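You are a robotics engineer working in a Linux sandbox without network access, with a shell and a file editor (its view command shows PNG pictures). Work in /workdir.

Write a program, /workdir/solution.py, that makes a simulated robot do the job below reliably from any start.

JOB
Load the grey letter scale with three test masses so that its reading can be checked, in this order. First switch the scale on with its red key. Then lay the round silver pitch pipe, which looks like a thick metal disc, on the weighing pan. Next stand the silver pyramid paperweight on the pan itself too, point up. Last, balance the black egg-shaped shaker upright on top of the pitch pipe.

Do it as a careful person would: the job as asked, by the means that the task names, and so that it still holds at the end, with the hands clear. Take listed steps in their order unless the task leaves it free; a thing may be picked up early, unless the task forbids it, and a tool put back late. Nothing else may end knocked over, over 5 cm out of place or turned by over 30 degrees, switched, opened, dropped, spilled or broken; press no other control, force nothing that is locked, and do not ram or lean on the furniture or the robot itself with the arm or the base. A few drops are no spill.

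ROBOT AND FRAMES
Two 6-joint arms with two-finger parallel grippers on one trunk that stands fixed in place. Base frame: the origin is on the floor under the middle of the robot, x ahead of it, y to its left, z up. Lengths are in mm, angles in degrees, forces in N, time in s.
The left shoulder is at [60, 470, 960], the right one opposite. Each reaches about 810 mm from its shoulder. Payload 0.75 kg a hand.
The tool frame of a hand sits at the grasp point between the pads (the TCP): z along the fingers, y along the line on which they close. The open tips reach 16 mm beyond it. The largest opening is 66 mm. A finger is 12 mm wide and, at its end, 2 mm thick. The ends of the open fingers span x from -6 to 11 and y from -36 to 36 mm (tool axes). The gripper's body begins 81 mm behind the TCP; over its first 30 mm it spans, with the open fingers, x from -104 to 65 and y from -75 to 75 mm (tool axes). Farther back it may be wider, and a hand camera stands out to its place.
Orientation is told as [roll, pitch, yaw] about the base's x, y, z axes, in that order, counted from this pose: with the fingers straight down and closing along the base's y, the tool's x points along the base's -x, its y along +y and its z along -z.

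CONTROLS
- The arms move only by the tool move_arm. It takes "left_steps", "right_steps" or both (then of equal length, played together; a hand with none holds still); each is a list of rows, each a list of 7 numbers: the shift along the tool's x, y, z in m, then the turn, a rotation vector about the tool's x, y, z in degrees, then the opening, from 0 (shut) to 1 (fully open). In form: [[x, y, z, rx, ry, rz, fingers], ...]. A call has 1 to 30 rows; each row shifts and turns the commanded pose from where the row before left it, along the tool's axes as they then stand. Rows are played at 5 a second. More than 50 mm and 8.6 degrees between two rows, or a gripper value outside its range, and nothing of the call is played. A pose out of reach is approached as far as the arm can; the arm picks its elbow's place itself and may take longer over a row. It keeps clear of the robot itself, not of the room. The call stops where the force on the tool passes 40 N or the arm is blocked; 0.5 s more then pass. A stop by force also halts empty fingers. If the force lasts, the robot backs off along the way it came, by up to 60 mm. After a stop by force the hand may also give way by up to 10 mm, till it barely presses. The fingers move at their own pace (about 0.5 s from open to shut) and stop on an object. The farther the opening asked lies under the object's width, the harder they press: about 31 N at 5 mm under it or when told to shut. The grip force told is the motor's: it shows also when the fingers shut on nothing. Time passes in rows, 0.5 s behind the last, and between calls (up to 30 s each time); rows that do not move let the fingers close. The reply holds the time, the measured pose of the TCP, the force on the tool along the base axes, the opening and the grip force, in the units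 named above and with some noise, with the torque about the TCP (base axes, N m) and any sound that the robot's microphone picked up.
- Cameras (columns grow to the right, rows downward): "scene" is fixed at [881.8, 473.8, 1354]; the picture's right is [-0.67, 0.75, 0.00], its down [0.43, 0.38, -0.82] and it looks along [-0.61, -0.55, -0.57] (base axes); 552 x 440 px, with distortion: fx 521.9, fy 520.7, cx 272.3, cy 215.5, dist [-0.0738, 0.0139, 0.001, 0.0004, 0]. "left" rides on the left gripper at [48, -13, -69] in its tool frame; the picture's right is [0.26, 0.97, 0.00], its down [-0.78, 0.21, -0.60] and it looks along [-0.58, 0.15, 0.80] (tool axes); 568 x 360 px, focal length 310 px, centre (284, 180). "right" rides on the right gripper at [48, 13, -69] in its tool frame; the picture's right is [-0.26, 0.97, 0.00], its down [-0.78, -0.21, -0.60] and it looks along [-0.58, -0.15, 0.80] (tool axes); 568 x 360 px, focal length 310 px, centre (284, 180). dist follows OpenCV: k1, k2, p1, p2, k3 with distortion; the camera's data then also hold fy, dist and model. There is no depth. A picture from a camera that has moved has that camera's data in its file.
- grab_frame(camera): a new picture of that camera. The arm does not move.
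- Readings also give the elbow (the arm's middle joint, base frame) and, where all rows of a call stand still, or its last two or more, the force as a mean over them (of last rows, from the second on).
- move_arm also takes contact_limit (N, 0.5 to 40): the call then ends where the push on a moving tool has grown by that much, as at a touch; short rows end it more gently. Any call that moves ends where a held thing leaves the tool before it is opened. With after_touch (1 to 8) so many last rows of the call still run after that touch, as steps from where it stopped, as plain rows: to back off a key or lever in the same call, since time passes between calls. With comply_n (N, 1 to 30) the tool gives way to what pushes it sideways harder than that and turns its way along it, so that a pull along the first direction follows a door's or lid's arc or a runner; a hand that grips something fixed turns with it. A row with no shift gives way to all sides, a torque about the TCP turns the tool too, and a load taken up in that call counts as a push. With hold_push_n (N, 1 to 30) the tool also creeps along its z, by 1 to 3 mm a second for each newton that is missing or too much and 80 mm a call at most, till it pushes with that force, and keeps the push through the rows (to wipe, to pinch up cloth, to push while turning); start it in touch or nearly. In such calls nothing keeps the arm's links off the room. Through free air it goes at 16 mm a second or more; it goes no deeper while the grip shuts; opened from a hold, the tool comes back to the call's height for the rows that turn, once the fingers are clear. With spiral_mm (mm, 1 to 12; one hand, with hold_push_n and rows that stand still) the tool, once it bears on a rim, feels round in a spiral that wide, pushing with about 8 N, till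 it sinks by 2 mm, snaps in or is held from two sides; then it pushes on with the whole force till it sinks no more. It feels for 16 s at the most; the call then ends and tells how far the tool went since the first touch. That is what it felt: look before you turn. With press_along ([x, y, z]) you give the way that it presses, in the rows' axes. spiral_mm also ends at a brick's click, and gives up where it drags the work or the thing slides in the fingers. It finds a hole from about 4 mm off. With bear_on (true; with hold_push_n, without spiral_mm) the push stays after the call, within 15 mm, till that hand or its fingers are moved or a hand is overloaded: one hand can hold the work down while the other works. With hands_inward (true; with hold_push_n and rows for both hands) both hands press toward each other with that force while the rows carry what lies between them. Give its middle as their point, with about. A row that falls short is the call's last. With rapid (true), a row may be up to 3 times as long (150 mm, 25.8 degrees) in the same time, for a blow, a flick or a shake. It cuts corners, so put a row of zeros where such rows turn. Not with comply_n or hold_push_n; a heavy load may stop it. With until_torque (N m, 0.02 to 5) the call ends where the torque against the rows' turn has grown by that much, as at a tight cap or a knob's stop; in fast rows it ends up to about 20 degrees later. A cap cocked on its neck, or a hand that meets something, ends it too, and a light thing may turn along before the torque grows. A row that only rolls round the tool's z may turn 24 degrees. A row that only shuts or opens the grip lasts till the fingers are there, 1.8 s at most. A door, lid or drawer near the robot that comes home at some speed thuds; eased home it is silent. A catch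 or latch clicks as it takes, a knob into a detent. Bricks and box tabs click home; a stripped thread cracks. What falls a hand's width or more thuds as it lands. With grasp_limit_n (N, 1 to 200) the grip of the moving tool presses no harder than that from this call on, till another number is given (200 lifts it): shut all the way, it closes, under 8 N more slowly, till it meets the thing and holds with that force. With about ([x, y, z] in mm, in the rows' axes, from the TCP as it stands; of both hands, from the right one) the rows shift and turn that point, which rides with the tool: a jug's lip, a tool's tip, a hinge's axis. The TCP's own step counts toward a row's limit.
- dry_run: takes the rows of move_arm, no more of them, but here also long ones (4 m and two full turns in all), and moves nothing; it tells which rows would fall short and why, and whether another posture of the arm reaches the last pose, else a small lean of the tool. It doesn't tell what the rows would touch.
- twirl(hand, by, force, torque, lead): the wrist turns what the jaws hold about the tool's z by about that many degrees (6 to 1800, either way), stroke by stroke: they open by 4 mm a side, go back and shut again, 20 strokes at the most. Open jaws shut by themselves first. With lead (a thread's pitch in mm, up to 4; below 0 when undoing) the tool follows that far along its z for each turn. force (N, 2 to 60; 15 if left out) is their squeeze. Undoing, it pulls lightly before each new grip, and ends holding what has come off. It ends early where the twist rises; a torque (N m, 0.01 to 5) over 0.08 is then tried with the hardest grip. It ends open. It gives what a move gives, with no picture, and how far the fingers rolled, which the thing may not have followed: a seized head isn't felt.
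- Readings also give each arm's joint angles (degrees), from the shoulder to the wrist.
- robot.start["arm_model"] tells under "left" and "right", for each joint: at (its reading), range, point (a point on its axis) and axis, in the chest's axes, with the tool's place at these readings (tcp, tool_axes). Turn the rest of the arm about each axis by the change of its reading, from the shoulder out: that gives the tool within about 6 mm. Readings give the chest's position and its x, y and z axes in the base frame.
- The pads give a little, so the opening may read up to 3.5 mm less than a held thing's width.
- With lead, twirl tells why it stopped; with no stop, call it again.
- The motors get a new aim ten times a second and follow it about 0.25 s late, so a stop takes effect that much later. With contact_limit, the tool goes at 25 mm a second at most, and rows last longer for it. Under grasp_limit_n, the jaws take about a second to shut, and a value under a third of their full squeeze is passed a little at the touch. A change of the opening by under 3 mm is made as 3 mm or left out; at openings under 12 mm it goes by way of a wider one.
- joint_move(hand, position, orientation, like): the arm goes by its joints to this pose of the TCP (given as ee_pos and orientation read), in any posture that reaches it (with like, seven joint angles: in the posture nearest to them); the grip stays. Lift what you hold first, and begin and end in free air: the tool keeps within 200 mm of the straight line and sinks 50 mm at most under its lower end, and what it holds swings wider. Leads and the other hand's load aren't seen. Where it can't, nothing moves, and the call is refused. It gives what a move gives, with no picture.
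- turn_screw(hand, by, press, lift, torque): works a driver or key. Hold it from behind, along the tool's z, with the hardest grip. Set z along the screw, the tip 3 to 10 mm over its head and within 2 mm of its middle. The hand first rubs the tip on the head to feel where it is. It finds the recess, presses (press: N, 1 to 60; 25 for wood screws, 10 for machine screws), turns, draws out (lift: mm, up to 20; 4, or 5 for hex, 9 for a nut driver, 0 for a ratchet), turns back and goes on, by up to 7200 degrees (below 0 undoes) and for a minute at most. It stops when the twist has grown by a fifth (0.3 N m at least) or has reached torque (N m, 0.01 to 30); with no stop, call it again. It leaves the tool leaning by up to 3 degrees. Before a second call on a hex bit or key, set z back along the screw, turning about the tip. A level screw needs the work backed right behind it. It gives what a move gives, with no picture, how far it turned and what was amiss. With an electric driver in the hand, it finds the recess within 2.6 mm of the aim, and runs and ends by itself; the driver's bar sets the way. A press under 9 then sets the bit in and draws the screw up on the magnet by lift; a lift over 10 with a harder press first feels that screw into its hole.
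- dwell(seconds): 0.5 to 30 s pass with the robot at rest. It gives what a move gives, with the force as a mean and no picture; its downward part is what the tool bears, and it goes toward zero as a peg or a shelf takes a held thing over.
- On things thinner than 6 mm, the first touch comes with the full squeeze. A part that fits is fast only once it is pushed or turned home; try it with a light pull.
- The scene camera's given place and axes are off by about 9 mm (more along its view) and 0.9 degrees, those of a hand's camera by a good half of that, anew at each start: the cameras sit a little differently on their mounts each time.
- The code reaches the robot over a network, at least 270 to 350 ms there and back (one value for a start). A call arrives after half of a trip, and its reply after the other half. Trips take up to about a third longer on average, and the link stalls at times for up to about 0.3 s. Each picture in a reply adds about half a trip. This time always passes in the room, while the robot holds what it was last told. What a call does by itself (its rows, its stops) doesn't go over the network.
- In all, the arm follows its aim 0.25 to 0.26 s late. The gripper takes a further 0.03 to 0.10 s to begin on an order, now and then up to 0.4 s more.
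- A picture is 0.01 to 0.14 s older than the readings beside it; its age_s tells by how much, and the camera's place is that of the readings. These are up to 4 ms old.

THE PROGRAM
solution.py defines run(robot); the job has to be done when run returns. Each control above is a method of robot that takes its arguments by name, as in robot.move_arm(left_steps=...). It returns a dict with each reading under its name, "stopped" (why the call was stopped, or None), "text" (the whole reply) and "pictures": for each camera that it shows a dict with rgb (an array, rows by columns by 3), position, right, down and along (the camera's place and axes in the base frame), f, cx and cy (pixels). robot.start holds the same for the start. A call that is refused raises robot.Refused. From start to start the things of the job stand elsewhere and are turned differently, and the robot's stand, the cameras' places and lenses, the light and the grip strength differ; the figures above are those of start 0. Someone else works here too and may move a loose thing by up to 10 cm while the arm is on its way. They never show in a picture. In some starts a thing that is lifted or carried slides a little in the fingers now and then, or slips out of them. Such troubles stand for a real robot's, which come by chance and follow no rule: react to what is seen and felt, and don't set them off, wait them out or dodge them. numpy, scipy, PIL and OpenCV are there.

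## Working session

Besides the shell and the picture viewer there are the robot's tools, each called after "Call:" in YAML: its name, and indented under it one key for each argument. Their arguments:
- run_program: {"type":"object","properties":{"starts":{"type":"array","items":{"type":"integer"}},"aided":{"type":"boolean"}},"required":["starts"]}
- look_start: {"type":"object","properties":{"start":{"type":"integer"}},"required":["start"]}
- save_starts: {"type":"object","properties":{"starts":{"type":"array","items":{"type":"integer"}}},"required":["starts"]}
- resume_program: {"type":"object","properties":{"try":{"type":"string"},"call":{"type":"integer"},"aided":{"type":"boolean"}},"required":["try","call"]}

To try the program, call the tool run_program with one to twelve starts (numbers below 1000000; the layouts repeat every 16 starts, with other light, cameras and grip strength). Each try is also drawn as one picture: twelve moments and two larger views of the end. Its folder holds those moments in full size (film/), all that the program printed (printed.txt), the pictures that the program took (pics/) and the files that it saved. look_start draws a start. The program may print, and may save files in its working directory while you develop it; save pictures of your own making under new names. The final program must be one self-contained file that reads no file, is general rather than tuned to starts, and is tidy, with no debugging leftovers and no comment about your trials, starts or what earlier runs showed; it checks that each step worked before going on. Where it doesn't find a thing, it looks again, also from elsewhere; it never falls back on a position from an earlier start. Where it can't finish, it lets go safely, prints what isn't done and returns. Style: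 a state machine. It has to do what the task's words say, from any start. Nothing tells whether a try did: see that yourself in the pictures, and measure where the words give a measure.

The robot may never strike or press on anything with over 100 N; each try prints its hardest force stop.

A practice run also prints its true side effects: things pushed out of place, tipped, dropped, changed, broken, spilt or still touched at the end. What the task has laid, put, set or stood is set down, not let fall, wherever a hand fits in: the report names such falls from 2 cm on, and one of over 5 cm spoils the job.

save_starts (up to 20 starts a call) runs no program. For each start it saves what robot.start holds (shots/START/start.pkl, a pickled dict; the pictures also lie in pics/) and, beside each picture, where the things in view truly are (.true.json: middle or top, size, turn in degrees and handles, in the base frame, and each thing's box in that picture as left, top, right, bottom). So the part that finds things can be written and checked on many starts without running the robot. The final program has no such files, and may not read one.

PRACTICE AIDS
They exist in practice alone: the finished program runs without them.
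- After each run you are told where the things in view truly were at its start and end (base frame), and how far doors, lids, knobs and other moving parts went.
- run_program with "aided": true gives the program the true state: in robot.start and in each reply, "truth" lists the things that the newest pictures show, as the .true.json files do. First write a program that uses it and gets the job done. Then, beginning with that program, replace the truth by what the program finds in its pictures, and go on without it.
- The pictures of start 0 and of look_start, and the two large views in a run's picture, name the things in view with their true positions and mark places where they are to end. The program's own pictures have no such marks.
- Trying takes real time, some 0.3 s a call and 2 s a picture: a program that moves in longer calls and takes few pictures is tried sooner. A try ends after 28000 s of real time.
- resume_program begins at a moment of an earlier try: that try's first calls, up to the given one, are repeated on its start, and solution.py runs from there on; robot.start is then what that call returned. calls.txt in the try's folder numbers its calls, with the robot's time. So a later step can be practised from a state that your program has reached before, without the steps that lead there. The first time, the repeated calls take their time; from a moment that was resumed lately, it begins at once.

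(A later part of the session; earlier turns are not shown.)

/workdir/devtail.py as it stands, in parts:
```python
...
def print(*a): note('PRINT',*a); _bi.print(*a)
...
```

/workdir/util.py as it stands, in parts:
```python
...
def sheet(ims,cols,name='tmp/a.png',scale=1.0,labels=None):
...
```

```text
truly, at the start (base frame, mm): letter scale power key middle [397.0, 142.0, 830.0], slid to -0.0 (shut 0.0, open 3.0); pitch pipe middle [384.0, 9.0, 814.0], turned -135.0 degrees; letter scale weighing pan top [489.0, 100.0, 839.0], turned -134.0 degrees; pyramid paperweight middle [536.0, 263.0, 842.0], turned 41.0 degrees; tall hand shaker middle [389.0, 259.0, 840.0], turned -156.0 degrees; letter scale tare key middle [377.0, 122.0, 830.0], slid to -0.0 (shut 0.0, open 3.0); letter scale pan middle [489.0, 100.0, 837.0], slid to -0.0 (shut -1.0, open 6.0); letter scale middle [471.0, 118.0, 817.0], turned -134.0 degrees; certificate middle [632.0, 324.0, 807.0], its own corners [[610.0, 451.0, 806.0], [505.0, 346.0, 807.0], [654.0, 198.0, 807.0], [759.0, 303.0, 807.0]], 100% lying open; internet router pairing key middle [619.0, -41.0, 840.0], slid to -0.0 (shut 0.0, open 3.0); letter scale cord middle [595.0, -150.0, 823.0]; internet router power switch middle [643.0, -65.0, 843.0], turned to 24.0 degrees (shut 0.0, open 24.0); outgoing letter middle [730.0, 481.0, 809.0], turned 138.0 degrees; paper shredder start key middle [196.0, -242.0, 688.0], slid to -0.0 (shut 0.0, open 3.0); internet router right aerial middle [686.0, -127.0, 888.0], turned to 0.0 degrees (shut 0.0, open 80.0); counter right top drawer middle [568.0, 226.0, 626.0], slid to 0.0 (shut 0.0, open 360.0)
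truly, at the end (base frame, mm): letter scale power key middle [397.0, 142.0, 830.0], slid to -0.0 (shut 0.0, open 3.0); pitch pipe middle [445.0, 84.0, 846.0], turned -74.0 degrees; letter scale weighing pan top [489.0, 100.0, 838.0], turned -134.0 degrees; pyramid paperweight middle [502.0, 144.0, 874.0], turned 61.0 degrees; tall hand shaker middle [445.0, 83.0, 888.0], turned -166.0 degrees; letter scale tare key middle [377.0, 122.0, 830.0], slid to -0.0 (shut 0.0, open 3.0); work room light switch middle [544.0, -402.0, 1167.0], turned to 24.0 degrees (shut 0.0, open 24.0); paper shredder power switch middle [146.0, -292.0, 691.0], turned to -0.0 degrees (shut 0.0, open 24.0); paper shredder start key middle [196.0, -242.0, 688.0], slid to -0.0 (shut 0.0, open 3.0); paper shredder plug middle [439.0, -494.0, 866.0], turned -134.0 degrees; letter scale middle [471.0, 118.0, 817.0], turned -134.0 degrees; letter scale pan middle [489.0, 100.0, 836.0], slid to 0.8 (shut -1.0, open 6.0)
truly, parts that move: letter scale power key slides from 0 (shut) to 3 (open) mm: -0 at the start, -0 to 1.8 on the way, -0 at the end; letter scale tare key slides from 0 (shut) to 3 (open) mm: -0 at the start, -0 to -0 on the way, -0 at the end; letter scale pan slides from -1 (shut) to 6 (open) mm: -0 at the start, -0 to 1.9 on the way, 0.8 at the end; internet router pairing key slides from 0 (shut) to 3 (open) mm: -0 at the start, -0 to -0 on the way, -0 at the end; internet router power switch turns from 0 (shut) to 24 (open) degrees: 24 at the start, 24 to 24 on the way, 24 at the end; paper shredder start key slides from 0 (shut) to 3 (open) mm: -0 at the start, -0 to -0 on the way, -0 at the end; internet router right aerial turns from 0 (shut) to 80 (open) degrees: 0 at the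 start, 0 to 0 on the way, 0 at the end; counter right top drawer slides from 0 (shut) to 360 (open) mm: 0 at the start, 0 to 0 on the way, 0 at the end
The scale is on and loaded.

start 94: the program ran to its end; ended at 237 s after 151 calls; force stops 0; side effects: none; picture: runs/035_start94/film.png
truly, at the start (base frame, mm): letter scale power key middle [432.0, 141.0, 821.0], slid to -0.0 (shut 0.0, open 3.0); pitch pipe middle [337.0, 57.0, 805.0], turned 158.0 degrees; letter scale weighing pan top [526.0, 103.0, 830.0], turned -132.0 degrees; pyramid paperweight middle [630.0, 189.0, 833.0], turned -136.0 degrees; tall hand shaker middle [496.0, 325.0, 831.0], turned -110.0 degrees; letter scale tare key middle [413.0, 120.0, 821.0], slid to -0.0 (shut 0.0, open 3.0); letter scale pan middle [526.0, 103.0, 828.0], slid to -0.0 (shut -1.0, open 6.0); letter scale middle [507.0, 120.0, 808.0], turned -132.0 degrees; internet router pairing key middle [662.0, -33.0, 831.0], slid to -0.0 (shut 0.0, open 3.0); letter scale cord middle [642.0, -142.0, 813.0]; internet router power switch middle [686.0, -55.0, 834.0], turned to 24.0 degrees (shut 0.0, open 24.0); internet router right aerial middle [731.0, -116.0, 879.0], turned to 0.0 degrees (shut 0.0, open 80.0); paper shredder start key middle [247.0, -251.0, 679.0], slid to -0.0 (shut 0.0, open 3.0); letter scale plug middle [728.0, -240.0, 927.0], turned -132.0 degrees; certificate middle [659.0, 333.0, 797.0], its own corners [[631.0, 459.0, 797.0], [531.0, 350.0, 797.0], [686.0, 208.0, 798.0], [786.0, 317.0, 797.0]], 100% lying open; paper shredder feed lid middle [401.0, -310.0, 683.0], turned to -0.0 degrees (shut 0.0, open 95.0)
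truly, at the end (base frame, mm): letter scale power key middle [431.0, 140.0, 821.0], slid to -0.0 (shut 0.0, open 3.0); pitch pipe middle [481.0, 86.0, 837.0], turned 168.0 degrees; letter scale weighing pan top [525.0, 103.0, 829.0], turned -132.0 degrees; pyramid paperweight middle [540.0, 148.0, 865.0], turned -124.0 degrees; tall hand shaker middle [482.0, 85.0, 879.0], turned -130.0 degrees; letter scale tare key middle [413.0, 120.0, 821.0], slid to -0.0 (shut 0.0, open 3.0); work room light switch middle [602.0, -396.0, 1157.0], turned to 24.0 degrees (shut 0.0, open 24.0); paper shredder power switch middle [199.0, -303.0, 682.0], turned to -0.0 degrees (shut 0.0, open 24.0); paper shredder start key middle [247.0, -251.0, 679.0], slid to -0.0 (shut 0.0, open 3.0); paper shredder plug middle [500.0, -493.0, 857.0], turned -132.0 degrees; letter scale middle [507.0, 120.0, 808.0], turned -132.0 degrees
truly, parts that move: letter scale power key slides from 0 (shut) to 3 (open) mm: -0 at the start, -0 to 2.3 on the way, -0 at the end; letter scale tare key slides from 0 (shut) to 3 (open) mm: -0 at the start, -0 to -0 on the way, -0 at the end; letter scale pan slides from -1 (shut) to 6 (open) mm: -0 at the start, -0 to 3.6 on the way, 0.8 at the end; internet router pairing key slides from 0 (shut) to 3 (open) mm: -0 at the start, -0 to -0 on the way, -0 at the end; internet router power switch turns from 0 (shut) to 24 (open) degrees: 24 at the start, 24 to 24 on the way, 24 at the end; internet router right aerial turns from 0 (shut) to 80 (open) degrees: 0 at the start, 0 to 0 on the way, 0 at the end; paper shredder start key slides from 0 (shut) to 3 (open) mm: -0 at the start, -0 to -0 on the way, -0 at the end; paper shredder feed lid turns from 0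 (shut) to 95 (open) degrees: -0 at the start, -0 to -0 on the way, -0 at the end
The scale is on and loaded.

start 95: the program ran to its end; ended at 224 s after 137 calls; force stops 0; side effects: none; picture: runs/035_start95/film.png
truly, at the start (base frame, mm): letter scale power key middle [470.0, 93.0, 815.0], slid to -0.0 (shut 0.0, open 3.0); pitch pipe middle [402.0, -19.0, 799.0], turned 144.0 degrees; letter scale weighing pan top [564.0, 55.0, 824.0], turned -133.0 degrees; pyramid paperweight middle [687.0, 136.0, 827.0], turned 32.0 degrees; tall hand shaker middle [460.0, 208.0, 825.0], turned 59.0 degrees; letter scale tare key middle [451.0, 73.0, 815.0], slid to -0.0 (shut 0.0, open 3.0); letter scale pan middle [564.0, 55.0, 822.0], slid to -0.0 (shut -1.0, open 6.0); letter scale middle [546.0, 72.0, 802.0], turned -133.0 degrees; internet router pairing key middle [699.0, -82.0, 825.0], slid to -0.0 (shut 0.0, open 3.0); paper shredder start key middle [282.0, -297.0, 673.0], slid to -0.0 (shut 0.0, open 3.0); letter scale cord middle [678.0, -191.0, 807.0]; internet router power switch middle [723.0, -105.0, 828.0], turned to 24.0 degrees (shut 0.0, open 24.0); paper shredder feed lid middle [436.0, -357.0, 677.0], turned to -0.0 degrees (shut 0.0, open 95.0); paper shredder power switch middle [234.0, -348.0, 676.0], turned to -0.0 degrees (shut 0.0, open 24.0); internet router right aerial middle [768.0, -166.0, 873.0], turned to 0.0 degrees (shut 0.0, open 80.0)
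truly, at the end (base frame, mm): letter scale power key middle [470.0, 93.0, 815.0], slid to -0.0 (shut 0.0, open 3.0); pitch pipe middle [520.0, 38.0, 831.0], turned 154.0 degrees; letter scale weighing pan top [564.0, 55.0, 823.0], turned -133.0 degrees; pyramid paperweight middle [575.0, 101.0, 859.0], turned 32.0 degrees; tall hand shaker middle [522.0, 38.0, 873.0], turned 48.0 degrees; letter scale tare key middle [451.0, 73.0, 815.0], slid to -0.0 (shut 0.0, open 3.0); paper shredder power switch middle [234.0, -348.0, 676.0], turned to -0.0 degrees (shut 0.0, open 24.0); paper shredder start key middle [282.0, -297.0, 673.0], slid to -0.0 (shut 0.0, open 3.0)
truly, parts that move: letter scale power key slides from 0 (shut) to 3 (open) mm: -0 at the start, -0 to 3 on the way, -0 at the end; letter scale tare key slides from 0 (shut) to 3 (open) mm: -0 at the start, -0 to -0 on the way, -0 at the end; letter scale pan slides from -1 (shut) to 6 (open) mm: -0 at the start, -0 to 1.8 on the way, 0.8 at the end; internet router pairing key slides from 0 (shut) to 3 (open) mm: -0 at the start, -0 to -0 on the way, -0 at the end; paper shredder start key slides from 0 (shut) to 3 (open) mm: -0 at the start, -0 to -0 on the way, -0 at the end; internet router power switch turns from 0 (shut) to 24 (open) degrees: 24 at the start, 24 to 24 on the way, 24 at the end; paper shredder feed lid turns from 0 (shut) to 95 (open) degrees: -0 at the start, -0 to -0 on the way, -0 at the end; paper shredder power switch turns from 0 (shut) to 24 (open) degrees: -0 at the start, -0 to -0 on the way, -0 at the end
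The scale is on and loaded.

start 96: the program ran to its end; ended at 225 s after 143 calls; force stops 0; side effects: none; picture: runs/035_start96/film.png
truly, at the start (base frame, mm): letter scale power key middle [452.0, 77.0, 817.0], slid to -0.0 (shut 0.0, open 3.0); pitch pipe middle [378.0, -20.0, 801.0], turned 40.0 degrees; letter scale weighing pan top [542.0, 30.0, 826.0], turned -138.0 degrees; pyramid paperweight middle [653.0, 121.0, 829.0], turned -161.0 degrees; tall hand shaker middle [509.0, 249.0, 828.0], turned -66.0 degrees; letter scale tare key middle [431.0, 58.0, 817.0], slid to -0.0 (shut 0.0, open 3.0); letter scale pan middle [542.0, 30.0, 824.0], slid to -0.0 (shut -1.0, open 6.0); letter scale middle [525.0, 49.0, 804.0], turned -138.0 degrees; internet router pairing key middle [663.0, -119.0, 827.0], slid to -0.0 (shut 0.0, open 3.0); letter scale cord middle [632.0, -226.0, 810.0]; internet router power switch middle [685.0, -144.0, 830.0], turned to 24.0 degrees (shut 0.0, open 24.0); paper shredder start key middle [227.0, -293.0, 675.0], slid to -0.0 (shut 0.0, open 3.0); paper shredder feed lid middle [375.0, -368.0, 680.0], turned to -0.0 degrees (shut 0.0, open 95.0); internet router right aerial middle [724.0, -209.0, 875.0], turned to 0.0 degrees (shut 0.0, open 80.0); paper shredder power switch middle [175.0, -340.0, 678.0], turned to -0.0 degrees (shut 0.0, open 24.0); internet router middle [744.0, -104.0, 809.0], turned -138.0 degrees
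truly, at the end (base frame, mm): letter scale power key middle [452.0, 77.0, 817.0], slid to -0.0 (shut 0.0, open 3.0); pitch pipe middle [496.0, 17.0, 834.0], turned 51.0 degrees; letter scale weighing pan top [542.0, 30.0, 826.0], turned -138.0 degrees; pyramid paperweight middle [556.0, 76.0, 862.0], turned -162.0 degrees; tall hand shaker middle [499.0, 16.0, 876.0], turned -86.0 degrees; work room light switch middle [566.0, -475.0, 1154.0], turned to 24.0 degrees (shut 0.0, open 24.0); letter scale tare key middle [431.0, 58.0, 817.0], slid to -0.0 (shut 0.0, open 3.0); paper shredder start key middle [227.0, -293.0, 675.0], slid to -0.0 (shut 0.0, open 3.0); paper shredder power switch middle [175.0, -340.0, 678.0], turned to -0.0 degrees (shut 0.0, open 24.0)
truly, parts that move: letter scale power key slides from 0 (shut) to 3 (open) mm: -0 at the start, -0 to 2.1 on the way, -0 at the end; letter scale tare key slides from 0 (shut) to 3 (open) mm: -0 at the start, -0 to -0 on the way, -0 at the end; letter scale pan slides from -1 (shut) to 6 (open) mm: -0 at the start, -0 to 1.8 on the way, 0.8 at the end; internet router pairing key slides from 0 (shut) to 3 (open) mm: -0 at the start, -0 to -0 on the way, -0 at the end; internet router power switch turns from 0 (shut) to 24 (open) degrees: 24 at the start, 24 to 24 on the way, 24 at the end; paper shredder start key slides from 0 (shut) to 3 (open) mm: -0 at the start, -0 to -0 on the way, -0 at the end; paper shredder feed lid turns from 0 (shut) to 95 (open) degrees: -0 at the start, -0 to -0 on the way, -0 at the end; internet router right aerial turns from 0 (shut) to 80 (open) degrees: 0 at the start, 0 to 0 on the way, 0 at the end
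The scale is on and loaded.

start 97: the program ran to its end; ended at 284 s after 173 calls; force stops 0; side effects: none; picture: runs/035_start97/film.png
truly, at the start (base frame, mm): letter scale power key middle [391.0, 128.0, 820.0], slid to -0.0 (shut 0.0, open 3.0); pitch pipe middle [375.0, -19.0, 804.0], turned 35.0 degrees; letter scale weighing pan top [482.0, 85.0, 829.0], turned -135.0 degrees; pyramid paperweight middle [666.0, 147.0, 832.0], turned -142.0 degrees; tall hand shaker middle [433.0, 300.0, 830.0], turned -85.0 degrees; letter scale tare key middle [371.0, 108.0, 820.0], slid to -0.0 (shut 0.0, open 3.0); letter scale pan middle [482.0, 85.0, 827.0], slid to -0.0 (shut -1.0, open 6.0); letter scale middle [465.0, 103.0, 807.0], turned -135.0 degrees; certificate middle [628.0, 308.0, 797.0], its own corners [[607.0, 435.0, 796.0], [501.0, 331.0, 797.0], [648.0, 181.0, 797.0], [754.0, 285.0, 797.0]], 100% lying open; internet router pairing key middle [611.0, -58.0, 830.0], slid to -0.0 (shut 0.0, open 3.0); letter scale cord middle [586.0, -166.0, 813.0]; internet router power switch middle [635.0, -81.0, 833.0], turned to 24.0 degrees (shut 0.0, open 24.0); paper shredder start key middle [185.0, -254.0, 678.0], slid to -0.0 (shut 0.0, open 3.0); internet router right aerial middle [676.0, -144.0, 878.0], turned to 0.0 degrees (shut 0.0, open 80.0); letter scale plug middle [666.0, -268.0, 926.0], turned -135.0 degrees; paper shredder feed lid middle [336.0, -320.0, 683.0], turned to -0.0 degrees (shut 0.0, open 95.0)
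truly, at the end (base frame, mm): letter scale power key middle [390.0, 128.0, 820.0], slid to -0.0 (shut 0.0, open 3.0); pitch pipe middle [438.0, 70.0, 836.0], turned 65.0 degrees; letter scale weighing pan top [482.0, 85.0, 828.0], turned -135.0 degrees; pyramid paperweight middle [512.0, 117.0, 864.0], turned -168.0 degrees; tall hand shaker middle [439.0, 69.0, 878.0], turned -106.0 degrees; letter scale tare key middle [370.0, 108.0, 820.0], slid to -0.0 (shut 0.0, open 3.0); letter scale middle [464.0, 103.0, 807.0], turned -135.0 degrees; letter scale pan middle [482.0, 85.0, 826.0], slid to 0.8 (shut -1.0, open 6.0); paper shredder plug middle [425.0, -508.0, 856.0], turned -135.0 degrees; paper shredder start key middle [185.0, -254.0, 678.0], slid to -0.0 (shut 0.0, open 3.0); paper shredder power switch middle [135.0, -303.0, 681.0], turned to -0.0 degrees (shut 0.0, open 24.0)
truly, parts that move: letter scale power key slides from 0 (shut) to 3 (open) mm: -0 at the start, -0 to 2 on the way, -0 at the end; letter scale tare key slides from 0 (shut) to 3 (open) mm: -0 at the start, -0 to -0 on the way, -0 at the end; letter scale pan slides from -1 (shut) to 6 (open) mm: -0 at the start, -0 to 3.1 on the way, 0.8 at the end; internet router pairing key slides from 0 (shut) to 3 (open) mm: -0 at the start, -0 to -0 on the way, -0 at the end; internet router power switch turns from 0 (shut) to 24 (open) degrees: 24 at the start, 24 to 24 on the way, 24 at the end; paper shredder start key slides from 0 (shut) to 3 (open) mm: -0 at the start, -0 to -0 on the way, -0 at the end; internet router right aerial turns from 0 (shut) to 80 (open) degrees: 0 at the start, 0 to 0 on the way, 0 at the end; paper shredder feed lid turns from 0 (shut) to 95 (open) degrees: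 -0 at the start, -0 to -0 on the way, -0 at the end
Setback: the load slipped
The scale is on and loaded.

start 98: the program ran to its end; ended at 216 s after 136 calls; force stops 0; side effects: none; picture: runs/035_start98/film.png
truly, at the start (base frame, mm): letter scale power key middle [400.0, 130.0, 829.0], slid to -0.0 (shut 0.0, open 3.0); pitch pipe middle [350.0, 20.0, 813.0], turned 36.0 degrees; letter scale weighing pan top [496.0, 97.0, 838.0], turned -129.0 degrees; pyramid paperweight middle [584.0, 194.0, 841.0], turned -48.0 degrees; tall hand shaker middle [395.0, 268.0, 840.0], turned 170.0 degrees; letter scale tare key middle [382.0, 108.0, 829.0], slid to -0.0 (shut 0.0, open 3.0); letter scale middle [476.0, 113.0, 816.0], turned -129.0 degrees; letter scale pan middle [496.0, 97.0, 836.0], slid to -0.0 (shut -1.0, open 6.0); certificate middle [617.0, 334.0, 806.0], its own corners [[583.0, 458.0, 806.0], [489.0, 344.0, 806.0], [651.0, 210.0, 807.0], [745.0, 324.0, 806.0]], 100% lying open; internet router pairing key middle [638.0, -32.0, 839.0], slid to -0.0 (shut 0.0, open 3.0); letter scale cord middle [625.0, -142.0, 822.0]; paper shredder start key middle [235.0, -271.0, 687.0], slid to -0.0 (shut 0.0, open 3.0); internet router power switch middle [664.0, -53.0, 842.0], turned to 24.0 degrees (shut 0.0, open 24.0); counter right top drawer middle [562.0, 230.0, 626.0], slid to 0.0 (shut 0.0, open 360.0)
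truly, at the end (base frame, mm): letter scale power key middle [400.0, 130.0, 829.0], slid to -0.0 (shut 0.0, open 3.0); pitch pipe middle [453.0, 78.0, 846.0], turned 52.0 degrees; letter scale weighing pan top [496.0, 97.0, 838.0], turned -129.0 degrees; pyramid paperweight middle [503.0, 145.0, 874.0], turned -17.0 degrees; tall hand shaker middle [454.0, 77.0, 888.0], turned 161.0 degrees; letter scale tare key middle [382.0, 108.0, 829.0], slid to -0.0 (shut 0.0, open 3.0); paper shredder power switch middle [191.0, -325.0, 690.0], turned to -0.0 degrees (shut 0.0, open 24.0); letter scale middle [476.0, 113.0, 816.0], turned -129.0 degrees; paper shredder start key middle [235.0, -271.0, 687.0], slid to -0.0 (shut 0.0, open 3.0); letter scale pan middle [496.0, 97.0, 836.0], slid to 0.8 (shut -1.0, open 6.0)
truly, parts that move: letter scale power key slides from 0 (shut) to 3 (open) mm: -0 at the start, -0 to 3 on the way, -0 at the end; letter scale tare key slides from 0 (shut) to 3 (open) mm: -0 at the start, -0 to -0 on the way, -0 at the end; letter scale pan slides from -1 (shut) to 6 (open) mm: -0 at the start, -0 to 2.9 on the way, 0.8 at the end; internet router pairing key slides from 0 (shut) to 3 (open) mm: -0 at the start, -0 to -0 on the way, -0 at the end; paper shredder start key slides from 0 (shut) to 3 (open) mm: -0 at the start, -0 to -0 on the way, -0 at the end; internet router power switch turns from 0 (shut) to 24 (open) degrees: 24 at the start, 24 to 24 on the way, 24 at the end; counter right top drawer slides from 0 (shut) to 360 (open) mm: 0 at the start, 0 to 0 on the way, 0 at the end; paper shredder power switch turns from 0 (shut) to 24 (open) degrees: -0 at the start, -0 to -0 on the way, -0 at the end
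The scale is on and loaded.
```

```bash
cd /workdir && cmp solution.py tmp/final_v6.py && echo same && wc -l solution.py && ls runs | grep '^035' && ls runs/035_start87 runs/035_start87/film | head -50 && sed -n 1,60p util.py
```

```text
same
1684 solution.py
035_start87
035_start88
035_start89
035_start90
035_start91
035_start92
035_start93
035_start94
035_start95
035_start96
035_start97
035_start98
runs/035_start87:
calls.txt
film
film.png
pics
printed.txt
solution.py

runs/035_start87/film:
00_0s.png
01_12s.png
02_26s.png
03_57s.png
04_71s.png
05_87s.png
06_101s.png
07_117s.png
08_137s.png
09_169s.png
10_189s.png
11_218s.png
import pickle,cv2,numpy as np
def load(run): return pickle.load(open(f'runs/{run}/log.pkl','rb'))
def sheet(ims,cols,name='tmp/a.png',scale=1.0,labels=None):
    out=[]
    H=max(i.shape[0] for i in ims); W=max(i.shape[1] for i in ims)
    for k,im in enumerate(ims):
        if im.ndim==2: im=np.dstack([im]*3)
        b=np.zeros((H,W,3),np.uint8); b[:im.shape[0],:im.shape[1]]=np.clip(im,0,255)
        if scale!=1: b=cv2.resize(b,None,fx=scale,fy=scale,interpolation=cv2.INTER_CUBIC if scale>1 else cv2.INTER_AREA)
        cv2.putText(b,str(labels[k] if labels is not None else k),(3,14),0,.5,(0,255,255),1); out.append(b)
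    while len(out)%cols: out.append(out[0]*0)
    cv2.imwrite(name,np.vstack([np.hstack(out[i:i+cols]) for i in range(0,len(out),cols)])[...,::-1])
def plot(series,name='tmp/a.png',W=1600,H=170):
    ims=[]; cols=[(0,0,0),(0,0,255),(255,0,0),(0,160,0)]
    for title,ys in series:
        im=np.full((H,W,3),255,np.uint8); lo=min(np.min(y) for y in ys); hi=max(np.max(y) for y in ys)+1e-9
        Y=lambda v:(H-8-(np.asarray(v)-lo)/(hi-lo)*(H-16))
        cv2.line(im,(0,int(Y(0))),(W,int(Y(0))),(200,200,200))
        for y,c in zip(ys,cols):
            pts=np.c_[np.linspace(60,W-5,len(y)),Y(y)].astype(np.int32); cv2.polylines(im,[pts],False,c,1,cv2.LINE_AA)
            for p in pts: cv2.circle(im,tuple(map(int,p)),2,c,-1)
        for t,yy in (('%.2f'%hi,14),(title,H//2),('%.2f'%lo,H-4)): cv2.putText(im,t,(2,yy),0,.45,(0,0,0))
        im[-1]=0; ims.append(im)
    cv2.imwrite(name,np.vstack(ims))
```

```bash
cd /workdir && for d in runs/035_start*; do echo "== $d"; tail -n 6 $d/printed.txt; done; grep -n -i -E "open\(|imwrite|pickle|truth|start [0-9]|trial|debug" solution.py
```

```text
== runs/035_start87
The scale is on and loaded.
== runs/035_start88
The scale is on and loaded.
== runs/035_start89
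Setback: the pitch pipe is not to be seen where it was
The scale is on and loaded.
== runs/035_start90
Setback: the pitch pipe is not where it was
The scale is on and loaded.
== runs/035_start91
The scale is on and loaded.
== runs/035_start92
The scale is on and loaded.
== runs/035_start93
The scale is on and loaded.
== runs/035_start94
The scale is on and loaded.
== runs/035_start95
The scale is on and loaded.
== runs/035_start96
The scale is on and loaded.
== runs/035_start97
Setback: the load slipped
The scale is on and loaded.
== runs/035_start98
The scale is on and loaded.
```

```bash
cd /workdir && ls runs/035_start87/pics | tail -n 12 && python3 - <<'E'
import glob,cv2,util
ims=[];lab=[]
for d in sorted(glob.glob('runs/035_start*')):
    fs=sorted(f for f in glob.glob(d+'/pics/*.png')+glob.glob(d+'/pics/*.jpg') if 'scene' not in f)
    print(d,len(fs),fs[-1] if fs else None)
    if fs:
        ims.append(cv2.imread(fs[-1])[...,::-1]);lab.append(d[-2:])
util.sheet(ims,3,labels=lab)
E
```

```text
146_scene.json
146_scene.png
147_right.json
147_right.png
158_right.json
158_right.png
160_right.json
160_right.png
163_right.json
163_right.png
165_right.json
165_right.png
runs/035_start87 47 runs/035_start87/pics/165_right.png
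runs/035_start88 49 runs/035_start88/pics/167_left.png
runs/035_start89 53 runs/035_start89/pics/182_left.png
runs/035_start90 50 runs/035_start90/pics/172_left.png
runs/035_start91 49 runs/035_start91/pics/166_right.png
runs/035_start92 48 runs/035_start92/pics/164_right.png
runs/035_start93 47 runs/035_start93/pics/160_left.png
runs/035_start94 52 runs/035_start94/pics/177_left.png
runs/035_start95 47 runs/035_start95/pics/161_left.png
runs/035_start96 49 runs/035_start96/pics/169_left.png
runs/035_start97 55 runs/035_start97/pics/201_left.png
runs/035_start98 46 runs/035_start98/pics/159_left.png
```

View /workdir/tmp/a.png

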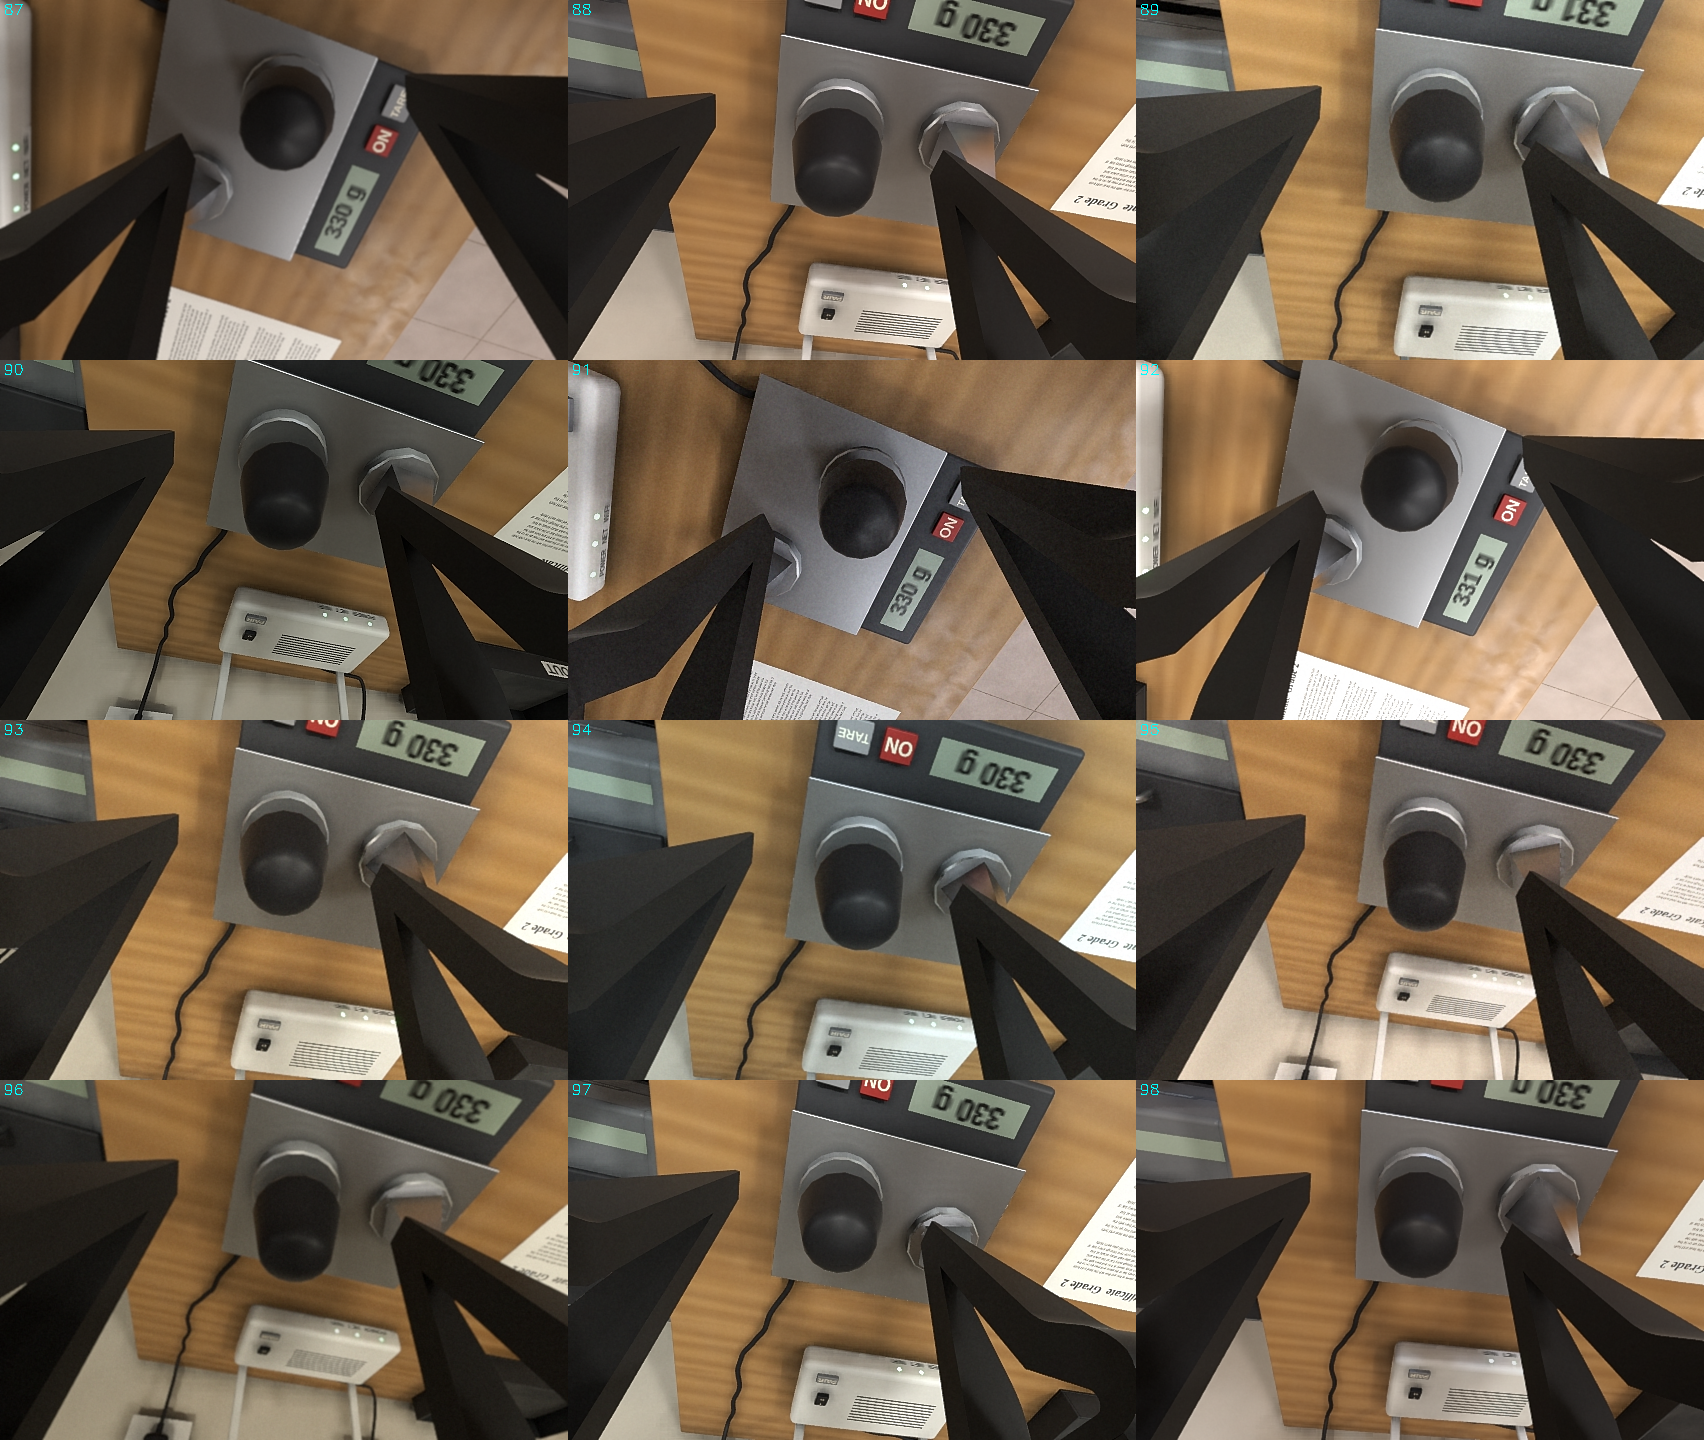

